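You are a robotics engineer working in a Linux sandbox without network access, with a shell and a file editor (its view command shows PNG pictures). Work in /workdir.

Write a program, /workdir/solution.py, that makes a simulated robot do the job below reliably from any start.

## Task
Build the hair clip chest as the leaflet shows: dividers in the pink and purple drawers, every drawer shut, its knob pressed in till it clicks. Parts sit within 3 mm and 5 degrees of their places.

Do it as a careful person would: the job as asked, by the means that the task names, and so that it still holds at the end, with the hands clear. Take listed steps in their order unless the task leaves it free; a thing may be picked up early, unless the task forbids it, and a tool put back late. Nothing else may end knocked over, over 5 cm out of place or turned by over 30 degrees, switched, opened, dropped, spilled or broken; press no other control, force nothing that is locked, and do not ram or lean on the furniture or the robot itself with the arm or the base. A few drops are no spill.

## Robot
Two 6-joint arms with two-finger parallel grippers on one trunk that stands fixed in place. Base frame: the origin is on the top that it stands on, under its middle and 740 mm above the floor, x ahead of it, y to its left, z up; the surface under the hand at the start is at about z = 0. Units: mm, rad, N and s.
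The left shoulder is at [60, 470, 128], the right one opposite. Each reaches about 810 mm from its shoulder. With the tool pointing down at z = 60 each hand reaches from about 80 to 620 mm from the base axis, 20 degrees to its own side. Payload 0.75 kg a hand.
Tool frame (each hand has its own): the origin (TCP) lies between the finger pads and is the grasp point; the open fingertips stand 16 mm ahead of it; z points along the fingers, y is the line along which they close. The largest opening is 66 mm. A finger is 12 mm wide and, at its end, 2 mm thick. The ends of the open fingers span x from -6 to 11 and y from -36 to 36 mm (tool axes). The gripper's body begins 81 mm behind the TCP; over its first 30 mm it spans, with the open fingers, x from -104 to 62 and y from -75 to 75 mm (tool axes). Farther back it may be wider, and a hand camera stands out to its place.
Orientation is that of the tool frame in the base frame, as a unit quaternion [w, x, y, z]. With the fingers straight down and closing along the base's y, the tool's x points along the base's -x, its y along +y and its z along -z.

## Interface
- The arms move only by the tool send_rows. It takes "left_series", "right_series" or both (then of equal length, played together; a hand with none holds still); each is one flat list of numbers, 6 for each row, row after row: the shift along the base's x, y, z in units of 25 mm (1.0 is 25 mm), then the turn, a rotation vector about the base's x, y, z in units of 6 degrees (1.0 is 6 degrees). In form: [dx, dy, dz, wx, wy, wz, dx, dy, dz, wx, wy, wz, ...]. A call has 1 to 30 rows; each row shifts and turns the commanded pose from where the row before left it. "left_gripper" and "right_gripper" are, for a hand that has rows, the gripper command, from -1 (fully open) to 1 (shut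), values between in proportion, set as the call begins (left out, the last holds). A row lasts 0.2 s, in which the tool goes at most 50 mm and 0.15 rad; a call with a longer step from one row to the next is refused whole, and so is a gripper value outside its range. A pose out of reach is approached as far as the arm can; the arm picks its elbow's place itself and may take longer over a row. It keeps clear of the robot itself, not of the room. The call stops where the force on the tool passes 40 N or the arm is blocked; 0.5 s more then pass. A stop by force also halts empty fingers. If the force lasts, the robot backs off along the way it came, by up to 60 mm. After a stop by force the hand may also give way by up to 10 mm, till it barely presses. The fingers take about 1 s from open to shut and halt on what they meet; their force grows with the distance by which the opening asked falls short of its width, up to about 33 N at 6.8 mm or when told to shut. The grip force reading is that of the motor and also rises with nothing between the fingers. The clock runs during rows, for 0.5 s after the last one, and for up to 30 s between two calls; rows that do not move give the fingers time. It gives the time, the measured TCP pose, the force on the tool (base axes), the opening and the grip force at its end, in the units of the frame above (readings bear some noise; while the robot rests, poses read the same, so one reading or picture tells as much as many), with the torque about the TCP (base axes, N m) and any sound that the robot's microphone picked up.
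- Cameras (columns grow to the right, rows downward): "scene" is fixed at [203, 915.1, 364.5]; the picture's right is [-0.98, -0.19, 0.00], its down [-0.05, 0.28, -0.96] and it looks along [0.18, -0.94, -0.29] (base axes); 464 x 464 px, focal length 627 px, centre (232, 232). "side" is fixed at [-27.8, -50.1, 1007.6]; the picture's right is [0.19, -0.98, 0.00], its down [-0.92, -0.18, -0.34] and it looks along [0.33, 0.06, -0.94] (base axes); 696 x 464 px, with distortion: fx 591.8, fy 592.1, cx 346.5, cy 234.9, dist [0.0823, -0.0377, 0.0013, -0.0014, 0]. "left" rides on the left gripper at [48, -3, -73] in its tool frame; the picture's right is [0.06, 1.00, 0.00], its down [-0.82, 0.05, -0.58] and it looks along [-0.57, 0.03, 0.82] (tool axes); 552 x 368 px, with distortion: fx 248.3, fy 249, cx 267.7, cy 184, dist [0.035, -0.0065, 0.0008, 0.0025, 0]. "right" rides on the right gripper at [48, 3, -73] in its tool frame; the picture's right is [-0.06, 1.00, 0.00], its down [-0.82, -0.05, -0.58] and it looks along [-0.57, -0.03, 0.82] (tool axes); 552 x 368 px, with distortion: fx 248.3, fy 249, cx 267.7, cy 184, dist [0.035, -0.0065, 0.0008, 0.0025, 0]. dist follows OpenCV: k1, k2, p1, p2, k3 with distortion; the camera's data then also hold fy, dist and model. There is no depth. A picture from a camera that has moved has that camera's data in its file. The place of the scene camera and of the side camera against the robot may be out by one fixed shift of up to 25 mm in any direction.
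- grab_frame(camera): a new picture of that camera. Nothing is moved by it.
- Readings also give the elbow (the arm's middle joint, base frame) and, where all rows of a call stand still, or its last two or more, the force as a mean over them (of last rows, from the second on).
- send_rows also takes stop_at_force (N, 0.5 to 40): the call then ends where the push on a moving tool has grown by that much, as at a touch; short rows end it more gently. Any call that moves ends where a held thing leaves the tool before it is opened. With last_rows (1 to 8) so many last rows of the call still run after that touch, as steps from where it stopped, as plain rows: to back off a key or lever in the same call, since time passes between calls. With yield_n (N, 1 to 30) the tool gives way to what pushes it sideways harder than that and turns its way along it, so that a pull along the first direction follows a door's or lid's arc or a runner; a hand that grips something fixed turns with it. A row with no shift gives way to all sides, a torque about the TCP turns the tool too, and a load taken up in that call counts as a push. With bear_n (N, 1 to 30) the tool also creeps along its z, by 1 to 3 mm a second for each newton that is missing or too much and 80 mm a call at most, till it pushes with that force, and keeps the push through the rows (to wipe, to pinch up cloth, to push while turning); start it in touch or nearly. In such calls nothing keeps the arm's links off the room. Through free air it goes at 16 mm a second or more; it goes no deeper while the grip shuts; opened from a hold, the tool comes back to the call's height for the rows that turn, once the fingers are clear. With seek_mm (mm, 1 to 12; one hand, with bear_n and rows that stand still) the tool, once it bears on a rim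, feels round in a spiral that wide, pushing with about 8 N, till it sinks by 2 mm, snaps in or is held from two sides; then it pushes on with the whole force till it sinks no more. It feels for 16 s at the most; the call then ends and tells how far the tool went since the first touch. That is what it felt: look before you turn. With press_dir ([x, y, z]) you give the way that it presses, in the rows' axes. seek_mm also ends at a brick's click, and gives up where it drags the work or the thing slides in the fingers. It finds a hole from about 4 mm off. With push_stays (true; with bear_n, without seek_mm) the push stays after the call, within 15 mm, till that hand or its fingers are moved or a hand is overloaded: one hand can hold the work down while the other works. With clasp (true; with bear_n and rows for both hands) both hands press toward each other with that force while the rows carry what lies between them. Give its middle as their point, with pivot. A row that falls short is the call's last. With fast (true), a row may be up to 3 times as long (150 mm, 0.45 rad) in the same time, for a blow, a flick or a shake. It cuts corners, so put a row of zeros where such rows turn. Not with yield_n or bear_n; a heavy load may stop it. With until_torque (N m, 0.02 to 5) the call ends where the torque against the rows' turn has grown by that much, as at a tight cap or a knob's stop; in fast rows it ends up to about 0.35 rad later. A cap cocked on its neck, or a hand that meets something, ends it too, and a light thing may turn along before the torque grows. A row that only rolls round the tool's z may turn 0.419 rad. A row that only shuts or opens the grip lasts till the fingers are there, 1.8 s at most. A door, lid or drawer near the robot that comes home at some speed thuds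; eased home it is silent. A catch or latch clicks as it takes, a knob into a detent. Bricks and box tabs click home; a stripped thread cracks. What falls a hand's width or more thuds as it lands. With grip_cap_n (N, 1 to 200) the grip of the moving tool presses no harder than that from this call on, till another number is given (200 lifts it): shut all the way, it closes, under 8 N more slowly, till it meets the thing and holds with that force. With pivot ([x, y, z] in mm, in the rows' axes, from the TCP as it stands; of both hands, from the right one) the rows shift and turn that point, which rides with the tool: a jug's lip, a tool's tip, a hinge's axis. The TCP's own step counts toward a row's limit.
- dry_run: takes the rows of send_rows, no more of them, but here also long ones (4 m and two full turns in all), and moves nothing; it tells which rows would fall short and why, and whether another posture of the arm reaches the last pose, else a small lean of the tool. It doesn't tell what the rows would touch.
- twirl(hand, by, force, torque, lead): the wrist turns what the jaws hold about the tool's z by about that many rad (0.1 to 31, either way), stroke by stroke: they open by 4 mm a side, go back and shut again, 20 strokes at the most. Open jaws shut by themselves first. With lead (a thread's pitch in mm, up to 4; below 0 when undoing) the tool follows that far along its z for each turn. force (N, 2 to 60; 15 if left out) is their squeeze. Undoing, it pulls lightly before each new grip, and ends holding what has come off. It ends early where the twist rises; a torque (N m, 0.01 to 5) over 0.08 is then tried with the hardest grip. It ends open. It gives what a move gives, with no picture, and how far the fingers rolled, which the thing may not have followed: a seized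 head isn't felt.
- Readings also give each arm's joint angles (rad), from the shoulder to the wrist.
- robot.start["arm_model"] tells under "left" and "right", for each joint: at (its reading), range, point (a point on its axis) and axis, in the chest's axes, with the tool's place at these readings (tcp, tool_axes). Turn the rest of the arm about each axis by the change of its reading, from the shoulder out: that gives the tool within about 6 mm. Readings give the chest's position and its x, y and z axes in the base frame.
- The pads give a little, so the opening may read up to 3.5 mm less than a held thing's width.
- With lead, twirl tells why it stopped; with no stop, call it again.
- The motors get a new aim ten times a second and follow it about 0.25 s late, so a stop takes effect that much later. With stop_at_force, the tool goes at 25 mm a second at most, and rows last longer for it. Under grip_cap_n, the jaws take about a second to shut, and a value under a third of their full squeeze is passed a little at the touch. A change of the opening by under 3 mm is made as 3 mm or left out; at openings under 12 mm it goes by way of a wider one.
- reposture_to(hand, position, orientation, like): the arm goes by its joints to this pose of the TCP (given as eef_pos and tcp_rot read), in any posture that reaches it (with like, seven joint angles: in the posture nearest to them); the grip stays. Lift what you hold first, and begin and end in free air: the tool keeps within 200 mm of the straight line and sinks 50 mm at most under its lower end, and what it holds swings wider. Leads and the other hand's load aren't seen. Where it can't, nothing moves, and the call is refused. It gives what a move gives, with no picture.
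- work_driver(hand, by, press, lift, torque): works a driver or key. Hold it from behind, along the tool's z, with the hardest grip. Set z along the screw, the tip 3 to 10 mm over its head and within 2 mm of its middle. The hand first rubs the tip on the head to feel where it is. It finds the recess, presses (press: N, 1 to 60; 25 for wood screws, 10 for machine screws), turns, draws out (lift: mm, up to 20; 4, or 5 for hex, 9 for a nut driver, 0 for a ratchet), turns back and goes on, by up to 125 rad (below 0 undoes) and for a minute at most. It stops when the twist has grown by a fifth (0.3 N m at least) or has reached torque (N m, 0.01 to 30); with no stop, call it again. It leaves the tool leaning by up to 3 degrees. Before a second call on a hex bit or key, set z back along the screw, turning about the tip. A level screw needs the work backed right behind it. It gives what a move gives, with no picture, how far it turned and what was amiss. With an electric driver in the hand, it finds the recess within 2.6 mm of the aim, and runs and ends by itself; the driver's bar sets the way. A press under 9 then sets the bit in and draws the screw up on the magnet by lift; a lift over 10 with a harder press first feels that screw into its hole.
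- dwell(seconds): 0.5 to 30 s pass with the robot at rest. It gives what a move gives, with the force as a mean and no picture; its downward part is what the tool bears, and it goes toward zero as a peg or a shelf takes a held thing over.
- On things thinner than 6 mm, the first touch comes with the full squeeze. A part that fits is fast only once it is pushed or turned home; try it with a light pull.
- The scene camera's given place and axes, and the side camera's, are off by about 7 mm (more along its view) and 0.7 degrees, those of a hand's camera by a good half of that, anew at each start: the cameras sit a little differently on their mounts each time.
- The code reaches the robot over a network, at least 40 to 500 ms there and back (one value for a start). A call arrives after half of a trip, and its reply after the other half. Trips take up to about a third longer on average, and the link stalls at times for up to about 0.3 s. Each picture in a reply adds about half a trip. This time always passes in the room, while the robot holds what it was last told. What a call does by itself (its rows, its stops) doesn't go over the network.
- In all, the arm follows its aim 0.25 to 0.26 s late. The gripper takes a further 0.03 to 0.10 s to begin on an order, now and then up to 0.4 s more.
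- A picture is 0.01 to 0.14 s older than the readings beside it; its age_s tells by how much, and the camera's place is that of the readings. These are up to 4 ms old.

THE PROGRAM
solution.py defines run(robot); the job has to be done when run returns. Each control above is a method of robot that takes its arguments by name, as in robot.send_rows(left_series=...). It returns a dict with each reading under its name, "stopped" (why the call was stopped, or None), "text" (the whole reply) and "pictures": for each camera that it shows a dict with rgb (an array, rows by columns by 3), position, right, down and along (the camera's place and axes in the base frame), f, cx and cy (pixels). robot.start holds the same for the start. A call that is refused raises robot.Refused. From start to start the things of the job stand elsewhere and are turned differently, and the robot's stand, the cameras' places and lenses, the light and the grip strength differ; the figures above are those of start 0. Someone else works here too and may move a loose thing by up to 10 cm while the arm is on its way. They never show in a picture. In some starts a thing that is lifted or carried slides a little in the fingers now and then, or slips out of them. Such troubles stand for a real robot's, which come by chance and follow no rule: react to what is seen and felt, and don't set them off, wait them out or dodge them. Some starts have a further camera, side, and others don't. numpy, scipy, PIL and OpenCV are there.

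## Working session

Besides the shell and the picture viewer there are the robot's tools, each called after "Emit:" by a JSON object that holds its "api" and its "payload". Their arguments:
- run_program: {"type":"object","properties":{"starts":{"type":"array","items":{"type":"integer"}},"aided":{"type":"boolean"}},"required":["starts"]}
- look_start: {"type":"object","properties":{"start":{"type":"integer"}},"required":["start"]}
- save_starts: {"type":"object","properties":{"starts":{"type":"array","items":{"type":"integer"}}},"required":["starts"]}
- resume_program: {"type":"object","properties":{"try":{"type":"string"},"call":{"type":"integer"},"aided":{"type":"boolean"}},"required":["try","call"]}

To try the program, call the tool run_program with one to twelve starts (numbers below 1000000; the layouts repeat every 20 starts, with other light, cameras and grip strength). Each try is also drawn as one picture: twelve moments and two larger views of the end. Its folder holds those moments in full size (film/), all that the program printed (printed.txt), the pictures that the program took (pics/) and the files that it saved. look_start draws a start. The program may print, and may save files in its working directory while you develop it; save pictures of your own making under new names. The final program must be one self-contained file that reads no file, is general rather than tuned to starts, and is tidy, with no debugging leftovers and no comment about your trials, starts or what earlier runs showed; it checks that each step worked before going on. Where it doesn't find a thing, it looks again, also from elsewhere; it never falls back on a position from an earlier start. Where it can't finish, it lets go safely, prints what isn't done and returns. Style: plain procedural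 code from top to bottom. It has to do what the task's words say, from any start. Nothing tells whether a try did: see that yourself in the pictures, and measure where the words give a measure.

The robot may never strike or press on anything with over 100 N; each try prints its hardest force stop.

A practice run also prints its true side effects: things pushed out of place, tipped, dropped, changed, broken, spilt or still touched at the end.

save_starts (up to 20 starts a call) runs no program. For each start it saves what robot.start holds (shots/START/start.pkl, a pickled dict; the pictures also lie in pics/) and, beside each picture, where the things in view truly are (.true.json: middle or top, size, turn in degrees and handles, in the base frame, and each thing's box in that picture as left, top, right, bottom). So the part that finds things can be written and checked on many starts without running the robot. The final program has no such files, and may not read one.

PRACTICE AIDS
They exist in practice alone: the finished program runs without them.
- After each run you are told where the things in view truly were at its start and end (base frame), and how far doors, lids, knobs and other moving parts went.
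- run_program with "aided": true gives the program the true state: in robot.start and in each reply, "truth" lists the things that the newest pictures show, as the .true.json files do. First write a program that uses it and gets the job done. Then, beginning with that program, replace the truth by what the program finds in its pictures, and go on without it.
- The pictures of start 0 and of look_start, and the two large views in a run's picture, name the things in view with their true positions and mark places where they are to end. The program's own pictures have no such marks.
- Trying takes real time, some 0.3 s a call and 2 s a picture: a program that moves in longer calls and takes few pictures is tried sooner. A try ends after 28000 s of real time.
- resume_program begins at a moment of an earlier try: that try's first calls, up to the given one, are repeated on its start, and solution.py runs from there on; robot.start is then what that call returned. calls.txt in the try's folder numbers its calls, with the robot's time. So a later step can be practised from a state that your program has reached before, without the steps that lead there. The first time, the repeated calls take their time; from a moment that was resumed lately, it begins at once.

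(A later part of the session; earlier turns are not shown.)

```bash
cd /workdir && cat src/c_model.py src/d_vis.py
```

```text
# ---------------------------------------------------------------- the parts' shapes
# A part's origin is the middle of its foot; x runs along its width and its front faces -y.

PLINTH, FLOOR, STOREY = 18.0, 4.3, 39.2
DRAWERS = ("purple", "green", "pink")
DRAWER_HEIGHT, RIB_HEIGHT, HOLE_HEIGHT = 34.0, 27.4, 17.0
DIVIDER_PLACE = shift(0, 3.05, 3.8)


def tier_boxes(z):
    top = z + STOREY
    return [(-68, 68, -50, 50, z, z + FLOOR), (-68, -60, -50, 50, z, top), (60, 68, -50, 50, z, top),
            (-68, 68, 44.8, 50, z, top), (-3, 3, -50, 50, z, top)]


DRAWER_BOXES = [(-28, 28, -47, 47, 0, 3), (-28, -25, -47, 47, 0, DRAWER_HEIGHT), (25, 28, -47, 47, 0, DRAWER_HEIGHT),
                (-28, 28, 44, 47, 0, DRAWER_HEIGHT), (-28, 28, -47, -41, 0, DRAWER_HEIGHT)]
DRAWER_BOXES += [(x, x + 5, y, y + 2.6, 0, RIB_HEIGHT) for x in (-26.8, 21.8) for y in (-1.65, 5.15)]
KNOB_PROFILE = [(0.7, 0), (0.7, 1.3), (1.4, 2.05), (5.6, 2.05), (5.6, 4.8), (6.3, 4.8), (10.5, 3.3), (11.2, 3.3), (11.2, 6.7),
                (12, 7.5), (19.2, 7.5), (20.2, 6.7), (20.2, 0)]
BOXES = dict(base=tier_boxes(PLINTH) + [(-78, 78, -59, 59, 0, PLINTH)], tier=tier_boxes(0),
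             top=[(-68, 68, -50, 50, 0, 10), (-33, 33, -6, 6, 26, 36)], divider=[(-24.5, 24.5, -1.5, 1.5, 0, 28)],
             purple=DRAWER_BOXES, green=DRAWER_BOXES, pink=DRAWER_BOXES, rack=[(-40, 40, -40, 40, -5, 7)],
             knob=[(-a, a, -b, b, 12, 19) for a, b in ((7.1, 2.4), (5.3, 5.3), (2.4, 7.1))]
             + [(-3.1, 3.1, -3.1, 3.1, 6, 6.5), (-2.5, 2.5, -2.5, 2.5, 6, 20), (-1, 1, -1, 1, 0, 6)])
COLOUR = dict(base="wood", tier="wood", top="wood", divider="white", purple="purple", green="green", pink="pink",
              knob="brass", rack=None)
COUNTS = dict(base=1, tier=2, top=1, purple=2, green=2, pink=2, divider=4, knob=6)
# How each kind may rest: on the table, on a tray, in a rack, or lying.
RESTS = dict(base=[shift()], tier=[shift(z=4)], top=[shift(z=4)], purple=[shift(z=4)], green=[shift(z=4)], pink=[shift(z=4)],
             divider=[shift(z=5)], knob=[shift(z=6), shift(z=11) @ spin(Y, -90)])
shapes = {}


def inside(boxes, points):
    return ((points[:, None] > boxes[:, 0::2]) & (points[:, None] < boxes[:, 1::2])).all(2).any(1)


def hidden(boxes, eye, points):
    """Which points a box hides from the eye."""
    d = points - eye + 1e-9
    low, high = (boxes[:, 0::2] + 0.15 - eye) / d[:, None], (boxes[:, 1::2] - 0.15 - eye) / d[:, None]
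    enter, leave = np.minimum(low, high).max(2), np.maximum(low, high).min(2)
    return ((enter < leave) & (enter < 1) & (leave > 0)).any(1)


def box_edges(boxes, spacing):
    """Samples of the outer edges: point, the normals of the two faces, the length that each stands for."""
    rows = []
    for box in boxes:
        for a in range(3):
            b, c = (a + 1) % 3, (a + 2) % 3
            length = box[2 * a + 1] - box[2 * a]
            count = max(1, int(round(length / spacing)))
            for i, j in ((0, 0), (0, 1), (1, 0), (1, 1)):
                for k in range(count):
                    point = np.zeros(3)
                    point[[a, b, c]] = box[2 * a] + (k + 0.5) * length / count, box[2 * b + i], box[2 * c + j]
                    rows.append(np.r_[point, np.eye(3)[b] * (2 * i - 1), np.eye(3)[c] * (2 * j - 1), length / count])
    E = np.array(rows)
    p, m, n = E[:, :3], 0.2 * E[:, 3:6], 0.2 * E[:, 6:9]
    return np.unique(E[~(inside(boxes, p + m - n) | inside(boxes, p - m + n) | inside(boxes, p + m + n))].round(4), axis=0)


def round_edges(profile):
    """The like for a turned part: its rims, and the lines between narrow facets along it."""
    rows = []
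    profile = np.array(profile, float)
    runs = unit(np.diff(profile, axis=0))
    for angle in np.arange(36) * 10.0:
        here, before, after = (spin(Z, angle + d)[:3, :3] for d in (0, -5, 5))
        normals = [np.array([dz, 0, -dr]) for dz, dr in runs]
        for k, ((z0, r0), (z1, r1)) in enumerate(zip(profile[:-1], profile[1:])):
            if k and runs[k - 1, 0] * runs[k, 1] < runs[k - 1, 1] * runs[k, 0] and (r0 > 4 or angle % 30 == 0):
                rows.append(np.r_[here @ (r0, 0, z0), here @ normals[k - 1], here @ normals[k], r0 / (5.7 if r0 > 4 else 1.9)])
            for f in (np.arange(int(z1 - z0)) + 0.5) / max(int(z1 - z0), 1):
                rows.append(np.r_[here @ (r0 + f * (r1 - r0), 0, z0 + f * (z1 - z0)), before @ normals[k], after @ normals[k], 1])
    return np.array(rows)


def shape(kind):
    """A kind's boxes, edge samples (with a number for the line that each lies on) and bounds."""
    if kind not in shapes:
        boxes = np.array(BOXES[kind], float)
        E = round_edges(KNOB_PROFILE) if kind == "knob" else box_edges(boxes, 1.5 if kind == "divider" else 3.0)
        if kind == "base":
            E = E[(np.abs(E[:, 0]) < 69) | (np.abs(E[:, 1]) < 50.5)]
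        if kind == "top":
            E = E[E[:, 2] < 11]
        if kind in DRAWERS:
            faint = (np.abs(E[:, 0]) < 24.5) & (np.abs(E[:, 1]) < 9) & ((E[:, 1] > 7) | (E[:, 4] + E[:, 7] == 0))
            ring = [np.array([np.cos(a), 0, np.sin(a)]) for a in np.arange(12) * np.pi / 6]
            E = np.r_[E[~faint], [np.r_[2.6 * r + (0, -47, HOLE_HEIGHT), -Y, -r, 1.5] for r in ring]]
        lines = np.c_[E[:, 3:9].round(), (E[:, :3] * E[:, 3:6]).sum(1).round(), (E[:, :3] * E[:, 6:9]).sum(1).round()]
        E = np.c_[E, np.unique(lines + 0.0, axis=0, return_inverse=True)[1].ravel()]
        shapes[kind] = dict(boxes=boxes, edges=E, low=boxes[:, 0::2].min(0), high=boxes[:, 1::2].max(0))
    return shapes[kind]


# ---------------------------------------------------------------- pictures

# The finger's outline in tool axes, with y counted outward from the middle of its pad.
FINGER_LINES = np.array([[(13.35, 14.8, -13.9), (7.57, 2.83, 14.3)], [(8.48, 0.14, 16.0), (-2.0, -0.16, 15.4)],
                         [(-2.9, 0.11, 14.6), (-21.26, 5.19, -36.1)]])
FINGER_HULLS = [[(8.5, 0, 16), (7.6, 2.8, 16), (-2.4, 0, 16), (19.7, 28, -45), (-30, 7.5, -60), (-30, 40, -60)],
                [(25.2, 5, -45), (25.2, 70, -45), (-30, 7.5, -60), (-30, 70, -60)]]
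TABLE_CHROMA = np.array([0.32, 0.03])
LINE_ERROR = 0.1


def project(view, points):
    """Pixels of points given in the camera's axes."""
    z = np.maximum(points[..., 2], 1.0)
    x, y = points[..., 0] / z, points[..., 1] / z
    k1, k2, p1, p2, k3 = view["dist"]
    r = np.minimum(x * x + y * y, 3.0)
    g = 1 + r * (k1 + r * (k2 + r * k3))
    return np.stack([view["f"] * (x * g + 2 * p1 * x * y + p2 * (r + 2 * x * x)) + view["cx"] - 0.5,
                     view["fy"] * (y * g + p1 * (r + 2 * y * y) + 2 * p2 * x * y) + view["cy"] - 0.5], -1)


def rays(view, pixels):
    K = np.array([[view["f"], 0, view["cx"] - 0.5], [0, view["fy"], view["cy"] - 0.5], [0, 0, 1]])
    flat = cv2.undistortPoints(np.array(pixels, float).reshape(-1, 1, 2), K, np.array(view["dist"], float)).reshape(-1, 2)
    return np.c_[flat, np.ones(len(flat))]


def pixel_jacobian(view, T, points):
    """Pixels of a part's points, and how they move with small steps of the part."""
    pixels = project(view, carry(T, points))
    steps = np.diag([1e-2] * 3 + [1e-4] * 3)
    return pixels, np.stack([(project(view, carry(nudge(T, s), points)) - pixels) / s.sum() for s in steps], -1)


def sample(image, pixels, how=cv2.INTER_LINEAR):
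    grid = pixels.reshape(len(pixels), -1, 2).astype(np.float32)
    return cv2.remap(image, grid, None, how, borderMode=cv2.BORDER_REPLICATE).reshape(pixels.shape[:-1] + image.shape[2:])


def blur(image, sigma):
    return cv2.GaussianBlur(image.astype(np.float32), (0, 0), sigma)


def chroma(rgb):
    L = np.log(blur(rgb, 1.0) + 6)
    return np.dstack([L[..., 0] - L[..., 2], L[..., 1] - (L[..., 0] + L[..., 2]) / 2])


def balance_colours(hand, view):
    """Takes the table, the commonest bright and mildly warm colour, as the camera's reference."""
    c, light = chroma(view["rgb"]), blur(view["rgb"].mean(2), 1.0)
    table = (light > 0.6 * np.percentile(light, 90)) & (np.abs(c - TABLE_CHROMA) < (0.18, 0.1)).all(2)
    arms[hand]["cast"] = np.median(c[table], axis=0) - TABLE_CHROMA
    arms[hand]["light"] = float(np.median(light[table]))


def colour_mask(view, colour):
    """How much each pixel looks like the colour, from 0 to 1."""
    if colour not in view:
        u, v = np.moveaxis(view["chroma"], 2, 0)
        light = blur(view["rgb"].mean(2), 0.7) / arms[view["hand"]]["light"]
        ridge = cv2.morphologyEx(light, cv2.MORPH_TOPHAT, np.ones((11, 11), np.uint8))
        margins = dict(ridge=[(0.3 - np.abs(u - 0.03)) / 0.06, (0.12 - np.abs(v)) / 0.05, (light - 0.72) / 0.15, (ridge - 0.25) / 0.15],
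                       wood=[(u - 0.5) / 0.12, (v + 0.08) / 0.05, (0.2 * u + 0.05 - v) / 0.05],
                       brass=[(u - 0.62) / 0.12, (v - 0.2 * u + 0.02) / 0.03],
                       purple=[(-0.16 - v) / 0.08, (0.06 - u) / 0.1], pink=[(-0.13 - v) / 0.08, (u - 0.12) / 0.1],
                       green=[(v - 0.16) / 0.08, (0.25 - u) / 0.1],
                       white=[(0.2 - np.abs(u - 0.03)) / 0.06, (0.1 - np.abs(v)) / 0.05, (light - 0.66) / 0.12])[colour]
        view[colour] = (np.clip(0.5 + np.min(margins, axis=0), 0, 1) * view["free"]).astype(np.float32)
    return view[colour]


def finger_points(points, width):
    """Points of one finger's outline for both fingers, in tool axes."""
    one = np.array(points, float) + (0, width / 2, 0)
    return one * (1, -1, 1), one


def make_view(hand, picture):
    arm = arms[hand]
    view = dict(picture, hand=hand, fy=picture.get("fy", picture["f"]), dist=picture.get("dist", [0.0] * 5))
    view["smooth"] = blur(view["rgb"], 0.7) * (110 / arm["light"])
    view["chroma"] = chroma(view["rgb"]) - arm["cast"]
    covered = np.zeros(view["rgb"].shape[:2], np.uint8)
    for hull in FINGER_HULLS:
        for points in finger_points(hull, arm["width"]):
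            pixels = project(view, carry(inverse(arm["mount"]), points))
            cv2.fillConvexPoly(covered, cv2.convexHull(pixels.round().astype(np.int32)), 1)
    view["free"] = cv2.dilate(covered, np.ones((7, 7), np.uint8)) == 0
    return view


def in_view(view, points):
    """Which points (camera's axes) show in the picture, clear of the fingers."""
    pixels = project(view, points)
    height, width = view["free"].shape
    good = (points[..., 2] > 15) & (pixels > 3).all(-1) & (pixels < (width - 4, height - 4)).all(-1)
    at = np.where(good[..., None], pixels, 0).astype(int)
    return good & view["free"][at[..., 1], at[..., 0]]


def edge_offsets(image, pixels, normals, reach):
    """Along each normal: the offsets tried, where the change peaks (finely), and the change there."""
    offsets = np.arange(-reach - 1, reach + 1.01, 0.5)
    line = pixels[:, None] + normals[:, None] * offsets[:, None]
    side = normals[:, None, ::-1] * (1, -1)
    profile = sum(sample(image, line + side * s, cv2.INTER_CUBIC) for s in (-1.2, 0, 1.2)) / 3
    change = np.linalg.norm(profile[:, 2:] - profile[:, :-2], axis=2)
    before, here, after = change[:, :-2], change[:, 1:-1], change[:, 2:]
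    peaks = (here >= after) & (here > before)
    fine = offsets[2:-2] + 0.25 * peaks * (before - after) / np.minimum(before - 2 * here + after, -1e-6)
    return fine, here * peaks


def find_mount(hand, picture, reply):
    """Where the camera sits on the hand, from the outline of the open fingers. Returns its covariance."""
    arm = arms[hand]
    axes = np.array([picture["right"], picture["down"], picture["along"]]).T
    nominal = inverse(read_pose(reply, hand)) @ pose(picture["position"], turn_of(axes))
    arm["mount"] = nominal
    view = make_view(hand, picture)
    along = np.concatenate([[a + (b - a) * f for f in np.linspace(*span)]
                            for (a, b), span in zip(FINGER_LINES, ((0.03, 0.97, 20), (0.2, 0.8, 6), (0.03, 0.97, 20)))])
    ahead = along + 0.3 * np.repeat(unit(FINGER_LINES[:, 1] - FINGER_LINES[:, 0]), (20, 6, 20), axis=0)
    points, further = np.vstack(finger_points(along, arm["width"])), np.vstack(finger_points(ahead, arm["width"]))
    seen = carry(inverse(nominal), points)
    tangents = unit(project(view, carry(inverse(nominal), further)) - project(view, seen))
    outward = tangents[:, ::-1] * (-1, 1) * np.sign(points[:, 1:2])
    light = np.log(blur(view["rgb"].max(2), 2.0) + 30)
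    grid = np.stack(np.meshgrid(np.arange(-9, 10), np.arange(-9, 10), np.arange(-18, 19, 1.5)), -1).reshape(-1, 3)
    pixels = project(view, seen - grid[:, None])
    contrast = np.minimum(sample(light, pixels + 3 * outward) - sample(light, pixels - 3 * outward), 0.5).mean(1)
    mount = nudge(nominal, np.r_[grid[contrast.argmax()], 0, 0, 0])
    prior = np.diag(1 / np.array([5, 5, 7, 0.006, 0.006, 0.006]) ** 2)
    for reach in (5, 4, 3, 2, 2, 2):
        pixels, J = pixel_jacobian(view, np.eye(4), carry(inverse(mount), points))
        fine, change = edge_offsets(view["smooth"], pixels, outward, reach)
        dark = 1 / (sample(light, pixels[:, None] + outward[:, None] * (fine[..., None] - 2.5)) - 2.5) ** 4
        best = (change * dark).argmax(1)[:, None]
        miss, strength = np.take_along_axis(fine, best, 1)[:, 0], np.take_along_axis(change, best, 1)[:, 0]
        A = -np.einsum("ni,nij->nj", outward, J)
        weight = np.minimum(strength / 20, 1) / (1 + (miss / (0.25 * reach)) ** 2)
        information = A.T @ (A * weight[:, None]) + prior
        mount = nudge(mount, np.linalg.solve(information, A.T @ (weight * miss) + prior @ step_to(mount, nominal)))
    arm["mount"] = mount
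    return np.linalg.inv(information) + np.diag([0.3, 0.3, 0.6, 0.001, 0.001, 0.001]) ** 2


# ---------------------------------------------------------------- fitting a part to a picture

def skims_knob(eye, E):
    """Which edge samples of a knob lie on its silhouette: a ray just outside them misses the knob."""
    ray, normal = unit(E[:, :3] - eye), E[:, 3:6] + E[:, 6:9]
    outside = E[:, :3] + 0.3 * unit(normal - ray * (normal * ray).sum(1, keepdims=True))
    along = outside[:, None] + ray[:, None] * np.arange(-22, 22, 0.5)[:, None]
    return (np.hypot(along[..., 0], along[..., 1]) > np.interp(along[..., 2], *np.transpose(KNOB_PROFILE))).all(1)


def outline(view, kind, T, blockers):
    """The edge samples that show of a part at T in the camera's axes; blockers are other parts there.

    A wooden face counts only where a strip of it, two pixels wide, shows along the edge.
    """
    eye, E, wooden = inverse(T)[:3, 3], shape(kind)["edges"], COLOUR[kind] == "wood"
    facing = np.stack([(unit(eye - E[:, :3]) * E[:, k:k + 3]).sum(1) for k in (3, 6)], 1)
    keep = facing.prod(1) < 0 if kind == "knob" else facing.max(1) > 0.05
    keep &= in_view(view, carry(T, E[:, :3]))
    keep[keep] = skims_knob(eye, E[keep]) if kind == "knob" else ~hidden(shape(kind)["boxes"], eye, E[keep, :3])
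    for other, place in blockers:
        into, boxes = inverse(place) @ T, shape(other)["boxes"]
        p, m, n = E[keep, :3], E[keep, 3:6], E[keep, 6:9]
        gone = hidden(boxes, inverse(place)[:3, 3], carry(into, p))
        if COLOUR[other] == COLOUR[kind]:
            gone |= inside(boxes, carry(into, p + 1.6 * m - n)) | inside(boxes, carry(into, p + 1.6 * n - m))
        elif kind in DRAWERS:
            gone |= inside(boxes, carry(into, p + (0, 1.5, 4)))
        elif wooden and other in DRAWERS:
            gone |= inside(boxes, carry(into, p + (0, 3, 2))) & (np.maximum(m, n)[:, 2] > 0.5)
        keep[keep] = ~gone
    E, facing = E[keep], facing[keep]
    if wooden:
        width = 2 * np.linalg.norm(eye - E[:, :3], axis=1, keepdims=True) / view["f"] / facing.clip(0.05)
        for k, (face, other_face) in enumerate(((E[:, 3:6], E[:, 6:9]), (E[:, 6:9], E[:, 3:6]))):
            strip = E[:, :3] - other_face * width[:, k:k + 1]
            shows = inside(shape(kind)["boxes"], strip - 0.3 * face)
            for other, place in blockers:
                shows &= ~hidden(shape(other)["boxes"], inverse(place)[:3, 3], carry(inverse(place) @ T, strip))
            facing[~shows, k] = np.minimum(facing[~shows, k], 0)
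        E, facing = E[facing.max(1) > 0.05], facing[facing.max(1) > 0.05]
    onto_face = -np.where(facing[:, :1] > facing[:, 1:], E[:, 6:9], E[:, 3:6])
    pixels, J = pixel_jacobian(view, T, E[:, :3])
    tangents = project(view, carry(T, E[:, :3] + 0.1 * unit(np.cross(E[:, 3:6], E[:, 6:9])))) - pixels
    normals = unit(tangents[:, ::-1] * (-1, 1))
    normals *= np.where((np.einsum("nij,nj->ni", J[..., :3], onto_face) * normals).sum(1) > 0, -1, 1)[:, None]
    # A drawer is brighter on top than on its shaded inner faces; lit says on which side of the edge the top lies.
    inner = (kind in DRAWERS) & (np.abs(E[:, :2]) < (26, 45)).all(1) & (E[:, 5] + E[:, 8] > 0.5)
    lit = inner * np.where(onto_face[:, 2] < -0.5, -1, 1)
    return dict(points=E[:, :3], pixels=pixels, normals=normals, J=J, rim=facing.min(1) < 0, line=E[:, 10].astype(int), lit=lit,
                size=np.minimum(np.linalg.norm(tangents, axis=1) * 10 * E[:, 9] / 6, 1),
                tinted=(E[:, 2] > PLINTH + 0.1) | (kind != "base"))


def edge_maps(view, sigma):
    """For each of eight directions, how near each pixel is to an edge across that direction."""
    if "edges" not in view:
        gx, gy = cv2.Sobel(view["smooth"], -1, 1, 0) / 8, cv2.Sobel(view["smooth"], -1, 0, 1) / 8
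        xx, xy, yy = (gx * gx).sum(2), (gx * gy).sum(2), (gy * gy).sum(2)
        across = [np.sqrt(np.abs(xx * c * c + 2 * xy * c * s + yy * s * s))
                  for c, s in ((np.cos(a), np.sin(a)) for a in np.arange(8) * np.pi / 8)]
        view["edges"] = [np.where(view["free"], np.clip((across[k] - 1.3 * across[(k + 4) % 8] - 0.6) / 4, 0, 1), 0.15)
                         for k in range(8)]
    if ("edges", sigma) not in view:
        view["edges", sigma] = np.vstack([blur(image, sigma) for image in view["edges"]])
    return view["edges", sigma]


def search(view, kind, T, spread, blockers):
    """Narrows a wide guess (T, with covariance spread) down by rounds of random tries."""
    rng = np.random.default_rng(0)
    height, width = view["free"].shape
    tint = np.where(view["free"], colour_mask(view, COLOUR[kind]), 0.5)
    for _ in range(9):
        edge = outline(view, kind, T, blockers)
        if len(edge["points"]) < 12:
            break
        pick = rng.permutation(len(edge["points"]))[:140]
        pixels, normals, J, rim, tinted, lit = (edge[key][pick] for key in ("pixels", "normals", "J", "rim", "tinted", "lit"))
        scatter = np.sqrt(np.einsum("nij,jk,nik->", J, spread, J) / len(J) / 2)
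        if scatter < 0.8:
            break
        sigma = 1.0 if scatter < 3 else 2.0 if scatter < 8 else 4.0
        tries = rng.standard_normal((1500, 6)) @ np.linalg.cholesky(spread).T
        at = np.clip(pixels + np.einsum("nij,kj->kni", J, tries), 0, (width - 1, height - 1))
        layer = np.round(np.arctan2(normals[:, 1], normals[:, 0]) / np.pi * 8) % 8 * height
        score = sample(edge_maps(view, sigma), at + np.c_[0 * layer, layer]).mean(1) * (1 + sigma / 2)
        soft = blur(tint, sigma)
        score += (sample(soft, at - normals * sigma) * tinted).mean(1)
        score -= (sample(soft, at + normals * (1 + 1.5 * sigma)) * rim * tinted).mean(1) * 0.7
        if lit.any():
            grey = blur(view["smooth"].mean(2), sigma)
            score += (np.tanh((sample(grey, at - normals * sigma) - sample(grey, at + normals * sigma)) / 8) * lit).mean(1)
        best = tries[np.argsort(-score)[:25]]
        T, spread = nudge(T, best[:8].mean(0)), np.cov(best.T) + 0.1 * spread
    return T


def refine(view, kind, T, guess, spread, blockers):
    """Draws the part's edges onto those of the picture. Returns the fit, or None if too little shows."""
    tint, prior = colour_mask(view, COLOUR[kind]), np.linalg.inv(spread)
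    image, inset = (60 * np.minimum(view["chroma"][..., :1], 0.85), 3) if kind == "knob" else (view["smooth"], 1.5)
    for reach in (3, 2.5, 2, 1.5, 1.5):
        edge = outline(view, kind, T, blockers)
        pixels, normals = edge["pixels"], edge["normals"]
        if len(pixels) < 12:
            return None
        fine, change = edge_offsets(image, pixels, normals, reach)
        coloured = sample(tint, pixels[:, None] + normals[:, None] * (fine[..., None] - inset))
        coloured = np.where(edge["tinted"][:, None] & (kind != "divider"), np.minimum(1.0, 0.1 + 2 * coloured), 1.0)
        if kind == "knob":
            coloured *= 1 - sample(tint, pixels[:, None] + normals[:, None] * (fine[..., None] + 2.5))
        within, beyond = (sample(view["smooth"], pixels[:, None] + normals[:, None] * (fine[..., None] + s)).sum(2) for s in (-1, 1))
        merit = np.clip(change / 8 - 0.2, 0, 1) * coloured * ((within - beyond) * edge["lit"][:, None] >= 0)
        best = (merit * np.exp(-0.5 * (fine / (0.7 * reach)) ** 2)).argmax(1)[:, None]
        miss, merit = np.take_along_axis(fine, best, 1)[:, 0], np.take_along_axis(merit, best, 1)[:, 0]
        A, step = np.einsum("ni,nij->nj", normals, edge["J"]), np.zeros(6)
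        if kind == "knob":
            # Brass glints, so its colour gives the edge, and that lies a little off all round.
            share = 0.85 * merit / (merit.sum() + 1e-6)
            A, miss = 0.6 * (A - share @ A), 0.6 * (miss - share @ miss)
        for _ in range(4):
            weight = merit * edge["size"] / (1 + ((miss - A @ step) / (0.25 * reach)) ** 2) / np.where(edge["tinted"], 0.35, 1.5) ** 2
            step = np.linalg.solve(A.T @ (A * weight[:, None]) + prior, A.T @ (weight * miss) + prior @ step_to(T, guess))
        T, miss = nudge(T, step), miss - A @ step
    matched = np.minimum(4 * merit, 1) * np.exp(-0.5 * (miss / 0.6) ** 2) * edge["size"]
    weight /= 1 + np.bincount(edge["line"], weight)[edge["line"]] * (A[:, :3] ** 2).sum(1) * LINE_ERROR ** 2
    U, strength, V = np.linalg.svd(A * np.sqrt(weight)[:, None], full_matrices=False)
    return dict(kind=kind, pose=T, rows=strength[:, None] * V, miss=U.T @ (np.sqrt(weight) * miss), support=matched.sum(),
                quality=matched.sum() / edge["size"].sum(), pixels=pixels, matched=matched / edge["size"])


def fit_part(view, kind, guess, spread, blockers):
    return refine(view, kind, search(view, kind, guess, spread, blockers), guess, spread, blockers)
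```

```bash
cd /workdir && cat src/e_filter.py
```

```text
# ---------------------------------------------------------------- the filter
# Per arm it keeps 24 numbers: joint offsets, flex under weight, a local joint error, the camera's mount.
# Per part it keeps a pose: in the base frame, or in the tool's axes while a hand holds the part.

parts = {}
belief = {}
GOOD_FIT = dict(base=0.5, tier=0.5, top=0.55, purple=0.55, green=0.55, pink=0.55, divider=0.45, knob=0.45)


def sigmas(along, turn):
    """A covariance from standard deviations along the axes (mm) and about them (degrees)."""
    return np.diag(np.r_[along * np.ones(3), np.radians(turn) * np.ones(3)] ** 2)


def set_up_filter(start):
    for kind, count in COUNTS.items():
        for k in range(count):
            name = kind if count == 1 else "%s %d" % (kind, k + 1)
            parts[name] = dict(kind=kind, slot=48 + 6 * len(parts), pose=np.eye(4), hand=None, lost=True, racked=False, built=False)
    belief["P"] = np.zeros((48 + 6 * len(parts),) * 2)
    for k, (hand, arm) in enumerate(arms.items()):
        picture = start["pictures"][hand]
        balance_colours(hand, picture)
        arm["slot"] = 24 * k
        block = np.diag(np.r_[[0.04] * 6, [0.0, 0.002, 0.003, 0.02, 0.02, 0.0], [LOCAL_ERROR] * 6, np.zeros(6)] ** 2)
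        block[18:, 18:] = find_mount(hand, picture, start)
        belief["P"][24 * k:24 * k + 24, 24 * k:24 * k + 24] = block


def put(name, T, spread, hand=None):
    """Sets a part's pose anew."""
    part, P = parts[name], belief["P"]
    own = slice(part["slot"], part["slot"] + 6)
    P[own], P[:, own] = 0, 0
    P[own, own] = spread
    part.update(pose=T, hand=hand, lost=False)


def loosen(names, spread):
    """Allows that the parts have moved as one, by spread in the axes of the first."""
    G = np.zeros((len(belief["P"]), 6))
    for name in names:
        G[parts[name]["slot"]:parts[name]["slot"] + 6] = adjoint(inverse(where(name)) @ where(names[0]))
    belief["P"] += G @ spread @ G.T


def attach(name, carrier, place, spread):
    """Sets a part down at a place in the axes of another, and counts it to the chest."""
    put(name, where(carrier) @ place, spread)
    P, A = belief["P"], adjoint(inverse(place))
    own, other = (slice(parts[n]["slot"], parts[n]["slot"] + 6) for n in (name, carrier))
    P[own] = A @ P[other]
    P[:, own] = P[:, other] @ A.T
    P[own, own] += spread
    parts[name].update(built=True, carrier=carrier)


def respin(name, degrees):
    """Counts a symmetric part as turned about its own z."""
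    part, P, A = parts[name], belief["P"], adjoint(spin(Z, -degrees))
    own = slice(part["slot"], part["slot"] + 6)
    P[own] = A @ P[own]
    P[:, own] = P[:, own] @ A.T
    part["pose"] = part["pose"] @ spin(Z, degrees)


def where(name):
    part = parts[name]
    return tool(part["hand"]) @ part["pose"] if part["hand"] else part["pose"]


def camera(hand):
    return tool(hand) @ arms[hand]["mount"]


def arm_rows(hand, T, with_mount):
    """How the filter's numbers move a frame at T that rides on the hand, in that frame's axes."""
    arm = arms[hand]
    at, J = jacobian(hand, true_joints(hand))
    J = adjoint(inverse(T) @ at) @ J
    G = np.zeros((6, len(belief["P"])))
    G[:, arm["slot"]:arm["slot"] + 18] = np.c_[J, J * weight_torque(hand, arm["q"]), J]
    if with_mount:
        G[:, arm["slot"] + 18:arm["slot"] + 24] = adjoint(inverse(T) @ at @ arm["mount"])
    return G


def expect(hand, name):
    """The part's pose in the camera's axes, and how the filter's numbers move it."""
    part, T = parts[name], where(name)
    G = -arm_rows(hand, T, True)
    G[:, part["slot"]:part["slot"] + 6] = np.eye(6)
    if part["hand"]:
        G += arm_rows(part["hand"], T, False)
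    return inverse(camera(hand)) @ T, G


def absorb(hand, name, fit):
    """Corrects the filter by a fit of the part in the hand's picture."""
    P, A = belief["P"], fit["rows"]
    noise = np.eye(6) + A @ sigmas(0.08, 0.06) @ A.T
    done = np.zeros(len(P))
    for _ in range(3):
        T, G = expect(hand, name)
        H = A @ G
        gain = np.linalg.solve(H @ P @ H.T + noise, H @ P).T
        step = gain @ (fit["miss"] - A @ step_to(fit["pose"], T) + H @ done) - done
        done += step
        for arm in arms.values():
            own = step[arm["slot"]:arm["slot"] + 24]
            arm.update(offset=arm["offset"] + own[:6], flex=arm["flex"] + own[6:12], local=arm["local"] + own[12:18],
                       mount=nudge(arm["mount"], own[18:]))
        for part in parts.values():
            part["pose"] = nudge(part["pose"], step[part["slot"]:part["slot"] + 6])
    P -= gain @ H @ P
    belief["P"] = (P + P.T) / 2


def surprise(hand, name, fit, extra=0):
    """The squared distance, in standard deviations, between a fit and what the filter expected."""
    T, G = expect(hand, name)
    A = fit["rows"]
    miss = fit["miss"] - A @ step_to(fit["pose"], T)
    return miss @ np.linalg.solve(np.eye(6) + A @ (G @ belief["P"] @ G.T + sigmas(0.12, 0.1) + extra) @ A.T, miss)


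def age_arms():
    """Forgets the local joint errors as the arms move on."""
    P = belief["P"]
    for hand, arm in arms.items():
        own, kept = slice(arm["slot"] + 12, arm["slot"] + 18), local_share(hand, arm["q"])
        P[own] *= kept
        P[:, own] *= kept
        P[own, own] += np.eye(6) * (1 - kept ** 2) * LOCAL_ERROR ** 2
        arm.update(local=arm["local"] * kept, looked=arm["q"])


def look(robot, hand):
    picture = robot.grab_frame(camera=hand)["pictures"][hand]
    age_arms()
    return make_view(hand, picture)


def blockers_of(hand, name, T):
    """The other known parts that may hide a part at T from the hand's camera, in the camera's axes."""
    to_camera = inverse(camera(hand))
    found = [("rack", T)] if parts[name]["racked"] else []
    for other, part in parts.items():
        if other != name and not part["lost"]:
            place = to_camera @ where(other)
            share = np.clip(place[:3, 3] @ T[:3, 3] / (T[:3, 3] @ T[:3, 3]), 0, 1)
            if norm(place[:3, 3] - share * T[:3, 3]) < 160:
                found.append((part["kind"], place))
    return found


def measure(view, name, extra=0):
    """Fits a known part where the filter expects it, give or take extra. Returns the fit, or None."""
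    hand = view["hand"]
    T, G = expect(hand, name)
    spread = 2 * G @ belief["P"] @ G.T + sigmas(0.3, 0.3) + extra
    return fit_part(view, parts[name]["kind"], T, spread, blockers_of(hand, name, T))


def upright(T, spread):
    """A spread given in the base's axes, in those of T."""
    A = np.kron(np.eye(2), T[:3, :3].T)
    return A @ spread @ A.T


def play(name, slack):
    """The spread of a part that has moved by about slack: between the pads, in its seat or on the table."""
    part = parts[name]
    if part["hand"]:
        A = adjoint(inverse(part["pose"]) @ pose(PAD))
        return A @ sigmas(np.array([0.6, 0.1, 0.6]) * slack, np.array([0.6, 2.0, 0.3]) * slack) @ A.T
    if part["built"] and COLOUR[part["kind"]] != "wood":
        return sigmas(slack * (Y if part["kind"] in DRAWERS else Z), 0)
    return upright(where(name), sigmas(slack * (X + Y), 0.6 * slack * Z))


def moves_with(name):
    """The part and those that go along when it moves."""
    whole = parts[name]["built"] and COLOUR[parts[name]["kind"]] == "wood"
    return [name] + [other for other, part in parts.items()
                     if other != name and part["built"] and (whole or part.get("carrier") == name)]


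def sight(view, name, slacks=(0, 3, 9)):
    """Measures a part and corrects the filter, allowing that it moved if it must have. Tells whether it showed."""
    hand, part = view["hand"], parts[name]
    slides = part["built"] and part["kind"] in DRAWERS
    own = sigmas(0.35, 0.3) + play(name, 10 * slides)
    best, merit = None, GOOD_FIT[part["kind"]] - 0.08 * part["built"]
    for slack in slacks:
        fit = measure(view, name, play(name, slack))
        note(view, name, slack, fit)
        if fit and fit["support"] > (3 if part["kind"] == "knob" else 8) and surprise(hand, name, fit, own + play(name, slack + 1)) < 30:
            doubt = (0.2 if part["built"] else 0.12) * (surprise(hand, name, fit, own) > 30)
            if fit["quality"] - doubt > merit:
                best, merit = fit, fit["quality"] - doubt
        if merit > GOOD_FIT[part["kind"]] + 0.1 and (slack or not slides):
            break
    if best and surprise(hand, name, best) > 22:
        loosen([name], sigmas(0.35, 0.3))
        slack = next((slack for slack in (0.5, 1, 2, 4, 8) if surprise(hand, name, best, play(name, slack)) < 15), 16)
        loosen(moves_with(name), play(name, 2 * slack))
        log('    moved', name, slack)
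    if best:
        absorb(hand, name, best)
    return best is not None


# ---------------------------------------------------------------- finding parts

def known():
    return [name for name, part in parts.items() if not part["lost"] and not part["hand"]]


def bounds(kind, T):
    """The least and the greatest corner of the box round a part at T."""
    form = shape(kind)
    middle, half = carry(T, (form["low"] + form["high"]) / 2), np.abs(T[:3, :3]) @ (form["high"] - form["low"]) / 2
    return middle - half, middle + half


def taken(point):
    """Whether a known part stands at the point."""
    for name in known():
        form, p = shape(parts[name]["kind"]), carry(inverse(where(name)), point)
        if (p > form["low"] - 5).all() and (p < form["high"] + 5).all():
            return True
    return False


def guesses(view, kind, rest, count):
    """Poses, from the rest pose shifted and turned on the table, where the picture has the part's colour and outline."""
    rng = np.random.default_rng(0)
    tint = colour_mask(view, "ridge" if kind == "divider" else COLOUR[kind])
    rows, columns = np.nonzero(tint > 0.7)
    if len(rows) < 12:
        return []
    low, high = bounds("tier", shift(z=PLINTH) @ rest) if kind == "base" else bounds(kind, rest)
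    high[2] -= dict(base=0, top=28).get(kind, 0)
    level_seen = high[2] if kind == "divider" else (low[2] + high[2]) / 2
    eye, pick = camera(view["hand"]), rng.integers(len(rows), size=15000)
    d = rays(view, np.c_[columns[pick], rows[pick]]) @ eye[:3, :3].T
    spots = eye[:3, 3] + d * ((level_seen - eye[2, 3]) / np.minimum(d[:, 2], -1e-3))[:, None]
    spots = spots[(spots[:, 0] > 70) & (spots[:, 0] < 545) & (np.abs(spots[:, 1]) < 600)]
    if not len(spots):
        return []
    yaws = rng.uniform(0, np.pi, len(spots))
    ring = np.array([(x, y) for x in (-1, -0.5, 0, 0.5, 1) for y in (-1, -0.5, 0, 0.5, 1) if max(abs(x), abs(y)) == 1])
    soft = blur(np.where(view["free"], tint, 0.4), 1.0 if kind in ("divider", "knob") else 2.0)

    def tint_at(flat, z):
        x = spots[:, :1] + np.outer(np.cos(yaws), flat[:, 0]) - np.outer(np.sin(yaws), flat[:, 1])
        y = spots[:, 1:2] + np.outer(np.sin(yaws), flat[:, 0]) + np.outer(np.cos(yaws), flat[:, 1])
        points = carry(inverse(eye), np.stack([x, y, 0 * x + z], -1))
        return np.where(in_view(view, points), sample(soft, project(view, points)), 0.4)

    half = (high - low)[:2] / 2
    within, around = ring * np.maximum(half - 4, 0), ring * (half + 6)
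    score = (tint_at(within, high[2]) + tint_at(within, level_seen)).mean(1) / 2
    beside = np.minimum(tint_at(around, high[2]), tint_at(around, low[2]))
    score -= beside.max(1) if kind == "divider" else beside.mean(1)
    if kind == "knob":
        flips = range(0, 360, 30 if rest[2, 2] < 0.9 else 360)
    else:
        flips = (0,) if kind in ("top", "divider") else (0, 180)
    found = []
    while len(found) < count * len(flips) and score.max() > 0.25:
        k = score.argmax()
        if not taken(spots[k] - 2 * Z):
            found += [pose(spots[k]) @ spin(Z, np.degrees(yaws[k]) + flip) @ shift(*-(low + high)[:2] / 2, -level_seen) @ rest
                      for flip in flips]
        close = np.linalg.norm(spots - spots[k], axis=1) < max(14, 0.6 * half.min())
        score[close & ((np.abs(np.sin(yaws - yaws[k])) < 0.5) | (kind == "knob"))] = -1
    return found


def merit_of(fit):
    """The edges that a fit explains, less those that it misses."""
    return fit["support"] * (1 - 0.8 * (1 / fit["quality"] - 1)) if fit and fit["quality"] > 0.1 else -np.inf


def try_guess(view, name, T):
    """Fits a lost part near the guess T, which holds in the picture but leaves the distance and the tilt open."""
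    put(name, T, np.zeros((6, 6)))
    parts[name].update(lost=True, racked=parts[name]["kind"] in ("divider", "knob") and T[2, 2] > 0.9)
    seen, G = expect(view["hand"], name)
    doubt = np.diag(upright(inverse(T), G @ belief["P"] @ G.T))
    ray = np.r_[(T[:3, 3] - camera(view["hand"])[:3, 3]), 0, 0, 0]
    spread = sigmas(np.array([3, 3, 1]), np.array([0, 0, 8])) + np.diag(np.r_[0, 0, 0, doubt[3:5] + 2e-5, 0])
    spread += np.outer(ray, ray) * (doubt[2] + 4) / ray[2] ** 2
    return fit_part(view, parts[name]["kind"], seen, upright(T, spread), blockers_of(view["hand"], name, seen))


def discover(view, kinds):
    """Enters the lost parts of these kinds, which share a colour, that the picture shows well."""
    tries = []
    for kind in kinds:
        missing = [name for name in parts if parts[name]["kind"] == kind and parts[name]["lost"]]
        for rest in RESTS[kind] if missing else []:
            for T in guesses(view, kind, rest, len(missing) + 2 + 2 * (kind in ("top", "divider"))):
                fit = try_guess(view, missing[0], T)
                edges = carry(fit["pose"], shape(kind)["edges"][:, :3]) if fit else None
                if fit and fit["quality"] > 0.62 and in_view(view, edges).mean() > 0.7:
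                    tries.append((merit_of(fit), kind, T, fit, parts[missing[0]]["racked"]))
    for merit, kind, T, fit, racked in sorted(tries, key=lambda entry: -entry[0]):
        missing = [name for name in parts if parts[name]["kind"] == kind and parts[name]["lost"]]
        if missing and merit > 2 and not taken(np.mean(bounds(kind, camera(view["hand"]) @ fit["pose"]), axis=0)):
            put(missing[0], T, upright(T, sigmas(np.array([40, 40, 0.5 if kind == "base" else 1.5]), np.array([0.2, 0.2, 30]))))
            parts[missing[0]].update(racked=racked, lost=surprise(view["hand"], missing[0], fit) > 30)
            note(view, missing[0], -1, fit)
            if not parts[missing[0]]["lost"]:
                absorb(view["hand"], missing[0], fit)


def share_in_view(view, name):
    return in_view(view, carry(expect(view["hand"], name)[0], shape(parts[name]["kind"])["edges"][:, :3])).mean()


def take_stock(view):
    """Measures the known large parts that a picture shows, and looks in it for the lost parts."""
    for name in known():
        if parts[name]["kind"] not in ("divider", "knob") and not parts[name]["built"] and share_in_view(view, name) > 0.7:
            sight(view, name, (0,))
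    for kinds in (["purple"], ["green"], ["pink"], ["base", "tier", "top"], ["divider"], ["knob"]):
        discover(view, kinds)
```

```bash
cd /workdir && cat src/f_hands.py
```

```text
# ---------------------------------------------------------------- moving among the parts

PARK = dict(left=shift(250, 300, 230) @ DOWN, right=shift(270, -300, 230) @ DOWN)
BODY = np.array([(x, y, z) for x in np.linspace(-104, 62, 8) for y in np.linspace(-75, 75, 7) for z in (-81, -110)]
                + [(x, y, -62) for x in (30, 64) for y in (-21, 0, 21)]
                + [(x, y, z) for x in (-35, 35) for y in (-35, 35) for z in (-140, -170, -200)])


def other_hand(hand):
    return "left" if hand == "right" else "right"


def held(hand):
    return next((name for name, part in parts.items() if part["hand"] == hand), None)


def clashes(points, margin, but=None):
    """Whether any of the points comes within the margin of a known part."""
    for name in known():
        form, p = shape(parts[name]["kind"]), carry(inverse(where(name)), points)
        if name != but and ((p > form["low"] - margin) & (p < form["high"] + margin)).all(1).any():
            return True
    return False


def cramped(T, name):
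    """Whether the gripper's body at T is too near the table, the robot's pole or any part but the one named."""
    points = carry(T, BODY)
    near_pole = np.linalg.norm(points[:, :2], axis=1) < np.where(points[:, 2] < 120, 66, 25)
    return points[:, 2].min() < 13 or near_pole.any() or clashes(points, np.array([12, 12, 4]), name)


def travel(robot, hand, goal):
    """Rises till all is clear, crosses by the joints so that the wrist turns the way it can, and comes down to the goal."""
    here, name = tool(hand), held(hand)
    points = np.vstack([BODY, *finger_points(FINGER_HULLS[0], arms[hand]["width"])]
                       + ([carry(parts[name]["pose"], shape(parts[name]["kind"])["edges"][::5, :3])] if name else []))
    for height in np.arange(min(here[2, 3], goal[2, 3]), 330, 15):
        up, over = (shift(z=max(0.0, height - T[2, 3])) @ T for T in (here, goal))
        rise, end = line(hand, true_joints(hand), [up], 15.0), solve(hand, over)
        if end is None:
            raise Trouble("a pose is out of reach")
        count = int(max(np.abs(end - rise[-1]).max() / 0.11, norm(over[:3, 3] - up[:3, 3]) / 28)) + 2
        across = []
        for f in (1 - np.cos(np.linspace(0, np.pi, count + 1)[1:])) / 4 + np.linspace(0, 0.5, count + 1)[1:]:
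            between = rise[-1] + (end - rise[-1]) * f
            T = chain(hand, between)[0]
            raised = solve(hand, shift(z=max(0.0, height - T[2, 3])) @ T, between)
            across.append(between if raised is None else raised)
        swept = np.vstack([carry(chain(hand, q)[0], points) for q in rise[-1:] + across])
        if swept[:, 2].min() > 45 and not clashes(swept, np.array([25, 25, 18])):
            break
    drive(robot, hand, [readings_for(hand, q) for q in rise + across + line(hand, end, [goal], 15.0)])


def park(robot, hand):
    """Takes the hand off the chest if it leans on it, and out of the other's way."""
    arm = arms[hand]
    if arm["leaning"] is not None:
        push, arm["leaning"] = arm["leaning"], None
        bear(robot, hand, arm["q"], push, 0 * push)
        move(robot, hand, shift(z=35) @ tool(hand), pace=10)
    if norm(tool(hand)[:3, 3] - PARK[hand][:3, 3]) > 40:
        travel(robot, hand, PARK[hand])


def make_way(robot, hand):
    """Parks the other hand, unless that holds the chest down."""
    if arms[other_hand(hand)]["leaning"] is None:
        park(robot, other_hand(hand))


def grasps(point, turns, leans):
    """Tool poses in a part's axes with the pads at the point, each with a cost: the first lean is the best."""
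    return [(shift(*point) @ spin(Z, turn) @ spin(Y, -lean) @ DOWN @ pose(-PAD), abs(lean - leans[0]) / 100)
            for turn in turns for lean in leans]


def easiest(hand, options, *places):
    """The grasp that strains the arm least with the part at and just above these places, and its cost."""
    costs = [cost + strain(hand, *[shift(z=rise) @ T @ G for T in places for rise in (0, 45)]) for G, cost in options]
    return options[int(np.argmin(costs))][0], min(costs)


# ---------------------------------------------------------------- looking for parts

def loose(kind):
    return [name for name in known() if parts[name]["kind"] == kind and not parts[name]["built"]]


def look_down(robot, hand, point, distance, leans):
    """A picture from above the point, or None if the arm can't get there."""
    options = [(G @ shift(z=-distance), cost + 0.3 * (turn != 0)) for turn in (0, 40, -40, 80, -80)
               for G, cost in grasps((0, 0, 0), (turn,), leans)]
    costs = [cost + strain(hand, pose(point) @ G) for G, cost in options]
    if min(costs) == np.inf:
        return None
    make_way(robot, hand)
    travel(robot, hand, pose(point) @ options[int(np.argmin(costs))][0])
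    set_grip(robot, hand, 66)
    return look(robot, hand)


def survey(robot, rows, kind=None):
    """Looks the table over in rows, with each hand on its own side, till a part of the kind is found."""
    for hand in arms:
        park(robot, hand)
    for x in rows:
        for hand, lanes in (("left", (370, 215, 60)), ("right", (-60, -215, -370))):
            for y in lanes:
                view = look_down(robot, hand, (x, y, 0), 215, (-10, 5, 20, 35))
                if view:
                    take_stock(view)
                if kind and loose(kind):
                    return


def find(robot, hand, kind):
    """A loose part of the kind, freshly made out from close above."""
    for tries in range(6):
        if not loose(kind):
            survey(robot, (265, 150, 380), kind)
        if not loose(kind):
            break
        name = min(loose(kind), key=lambda name: norm(where(name)[:2, 3] - (250, 0)))
        low, high = bounds(kind, where(name))
        spot = np.r_[(low + high)[:2] / 2, high[2]]
        distance = max(115, 0.9 * norm(shape(kind)["high"][:2]) * 2) * (1 + 0.1 * tries)
        view = look_down(robot, hand, spot - 0.15 * distance * X, distance, (0, 15, 30))
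        if view is None:
            raise Trouble(name + " is out of reach")
        for other in loose(kind):
            parts[other]["lost"] = other == name or share_in_view(view, other) > 0.7
        unseen = loose(kind)
        discover(view, [kind])
        seen = [other for other in loose(kind) if other not in unseen]
        if seen:
            return min(seen, key=lambda other: norm(where(other)[:3, 3] - spot))
        view = look_down(robot, hand, spot * (1, 1, 0) - 25 * X, 230, (0, 15, 30))
        if view:
            discover(view, [kind])
    raise Trouble("no loose " + kind + " part is to be seen")


def sight_all(robot, hand, *names):
    """Takes a picture and measures the parts in it. Returns those that did not show."""
    view = look(robot, hand)
    return [name for name in names if not sight(view, name)]


def must_see(robot, hand, *names):
    """Measures the parts, if need be again from higher up. A loose one that does not show counts as lost."""
    unseen = sight_all(robot, hand, *names)
    if unseen:
        move(robot, hand, shift(z=15) @ tool(hand), pace=8)
        unseen = sight_all(robot, hand, *unseen)
    for name in unseen:
        parts[name]["lost"] = not parts[name]["built"] and not parts[name]["hand"]
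        raise Trouble(name + " is not where it was")


# ---------------------------------------------------------------- taking and placing

GRIP_WIDTH = dict(base=6, tier=6, top=12, purple=56, green=56, pink=56, divider=49, knob=15)
SIDE_STEPS = ((0, 0), (0, 0), (1, 0), (-1, 0), (0, 1), (0, -1), (1, 1), (-1, -1), (1, -1), (-1, 1), (2, 0), (-2, 0), (0, 2), (0, -2))


def grip_holds(hand, name):
    return -3.8 < arms[hand]["width"] - GRIP_WIDTH[parts[name]["kind"]] < 1.5


def choose_grasp(hand, name, options, flips, *places):
    """The easiest grasp of a part that is to go to the places, if need be from another of its like sides."""
    best = None, np.inf, 0
    for flip in flips:
        T = where(name) @ spin(Z, flip)
        roomy = [(G, cost) for G, cost in options if not cramped(T @ G, name)]
        if roomy:
            best = min(best, easiest(hand, roomy, T, *places) + (flip,), key=lambda choice: choice[1])
    if best[0] is None:
        raise Trouble(name + " is out of reach")
    respin(name, best[2])
    return best[0]


def take_hold(hand, name, G):
    """Enters a part as held: the pads centre it and square it, and leave the rest as it stood."""
    parts[name].update(origin=where(name), racked=False)
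    G = nudge(G, step_to(G, inverse(where(name)) @ tool(hand)) * (1, 0, 1, 0, 1, 0))
    A = adjoint(G @ pose(PAD))
    put(name, inverse(G), A @ sigmas(np.array([1.0, 0.5, 1.0]), np.array([2.0, 2.0, 1.5])) @ A.T, hand=hand)


def pick(robot, hand, name, G, opening):
    """Looks at the part twice on the way in, grips it and checks the grip."""
    travel(robot, hand, where(name) @ G @ shift(z=-65))
    must_see(robot, hand, name)
    set_grip(robot, hand, opening)
    move(robot, hand, where(name) @ G @ shift(z=-26), pace=12)
    must_see(robot, hand, name)
    goal = where(name) @ G
    arms[hand]["way_out"] = [goal @ shift(z=-40)]
    move(robot, hand, goal @ shift(z=-20), goal, pace=7)
    settle(robot, hand, goal, 0.9, PAD)
    log('  pick miss', name, step_to(tool(hand), goal) * [1, 1, 1, 57, 57, 57])
    set_grip(robot, hand, 0)
    if not grip_holds(hand, name):
        set_grip(robot, hand, opening)
        raise Trouble("the grip on " + name + " failed")
    take_hold(hand, name, G)
    arms[hand]["way_out"] = []


def fetch(robot, hand, kind, options, flips, opening, *places):
    """Finds a part of the kind, picks it up and lifts it clear, unless the hand holds one already."""
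    if not held(hand):
        name = find(robot, hand, kind)
        pick(robot, hand, name, choose_grasp(hand, name, options, flips, *places), opening)
        move(robot, hand, shift(z=25) @ tool(hand), pace=6)
    return held(hand)


def holding(name, place):
    """The tool pose that has the held part at the place."""
    return place @ inverse(parts[name]["pose"])


def offset(name, place, point=(0, 0, 0)):
    """How far a point of the part is from where the place has it, in the place's axes."""
    return carry(inverse(place) @ where(name), point) - point


def line_up(robot, hand, name, mouth, way, side_step, point=(0, 0, 0)):
    """Brings the held part just before the mouth of its seat, or a step to the side of that.

    way is the direction that leads in, in the part's axes. Returns a function that gives the tool's pose with the
    part so many mm in.
    """
    aside = 0.7 * np.array(side_step) @ [axis for axis in (X, Y, Z) if abs(axis @ way) < 0.5]
    settle(robot, hand, holding(name, mouth @ pose(aside - 2.5 * way)), 0.45, carry(parts[name]["pose"], point))
    before, stand = tool(hand), offset(name, mouth, point)
    log('  before', stand, turn_of(inverse(mouth) @ where(name)) * 57.3, aside)
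    if norm(stand - aside + 2.5 * way) > 4.5:
        raise Trouble(name + " can't be lined up")
    return lambda depth: pose(mouth[:3, :3] @ (aside + depth * way - stand)) @ before


def work_in(robot, hand, name, at, way, watch, eye=None, point=(0, 0, 0), push=5.5, depth=2.2, force=0):
    """Pushes the held part into its seat, at least by the depth; at() is its pose at the mouth.

    Before each push the camera of the hand named eye measures the parts to watch.
    """
    for side_step in SIDE_STEPS:
        sight_all(robot, eye or hand, *watch)
        along, load = line_up(robot, hand, name, at(), way, side_step, point), force * at()[:3, :3] @ way
        press(robot, hand, tool(hand), along(push))
        log('  pressed', offset(name, at(), point))
        if force:
            bear(robot, hand, arms[hand]["q"], 0 * load, load)
            log('  borne', offset(name, at(), point))
        if offset(name, at(), point) @ way > depth:
            return
        if force:
            bear(robot, hand, arms[hand]["q"], load, 0 * load)
        press(robot, hand, tool(hand), along(-4), pace=3)
    raise Trouble(name + " does not go in")


def set_down(robot, hand):
    """Puts the held part back where it stood. A knob is laid on a free spot where the top stood."""
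    name = held(hand)
    place = parts[name]["origin"]
    if parts[name]["kind"] == "knob":
        spots = carry(parts["top"]["origin"], [(x, y, 9) for y in (0, -28, 28) for x in (0, -40, 40)])
        place = pose(min(spots, key=lambda spot: clashes(spot[None], 18)), turn_of(spin(Y, -90) @ spin(Z, 180)))
    travel(robot, hand, shift(z=30) @ holding(name, place))
    press(robot, hand, shift(z=30) @ holding(name, place), holding(name, place), pace=5)
    set_grip(robot, hand, min(66, arms[hand]["width"] + 18))
    put(name, place, sigmas(3, 3))
    move(robot, hand, tool(hand) @ shift(z=-50), pace=10)


def back_out(robot, hand):
    """Notes a dropped part, leaves the work the way the hand came, and makes sure of the arm's command."""
    arm, name = arms[hand], held(hand)
    way_out, arm["way_out"] = arm["way_out"], []
    if name:
        take_readings(robot.dwell(seconds=1))
    if name and not grip_holds(hand, name):
        put(name, where(name), sigmas(3, 3))
        parts[name]["lost"] = True
    if arm["leaning"] is None:
        move(robot, hand, *way_out or [shift(z=15) @ tool(hand)], pace=8)
        take_command(robot, hand)


def recover(robot, afresh):
    """After trouble: backs both hands out, trusts the filter less, and puts held parts down to begin afresh."""
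    for hand, arm in arms.items():
        offsets = np.arange(arm["slot"], arm["slot"] + 6)
        belief["P"][offsets, offsets] += 0.003 ** 2
    for action in (back_out, set_down) if afresh else (back_out,):
        for hand in arms:
            try:
                if action is back_out or held(hand):
                    action(robot, hand)
            except (Trouble, robot.Refused) as trouble:
                print("Trouble:", trouble)
```

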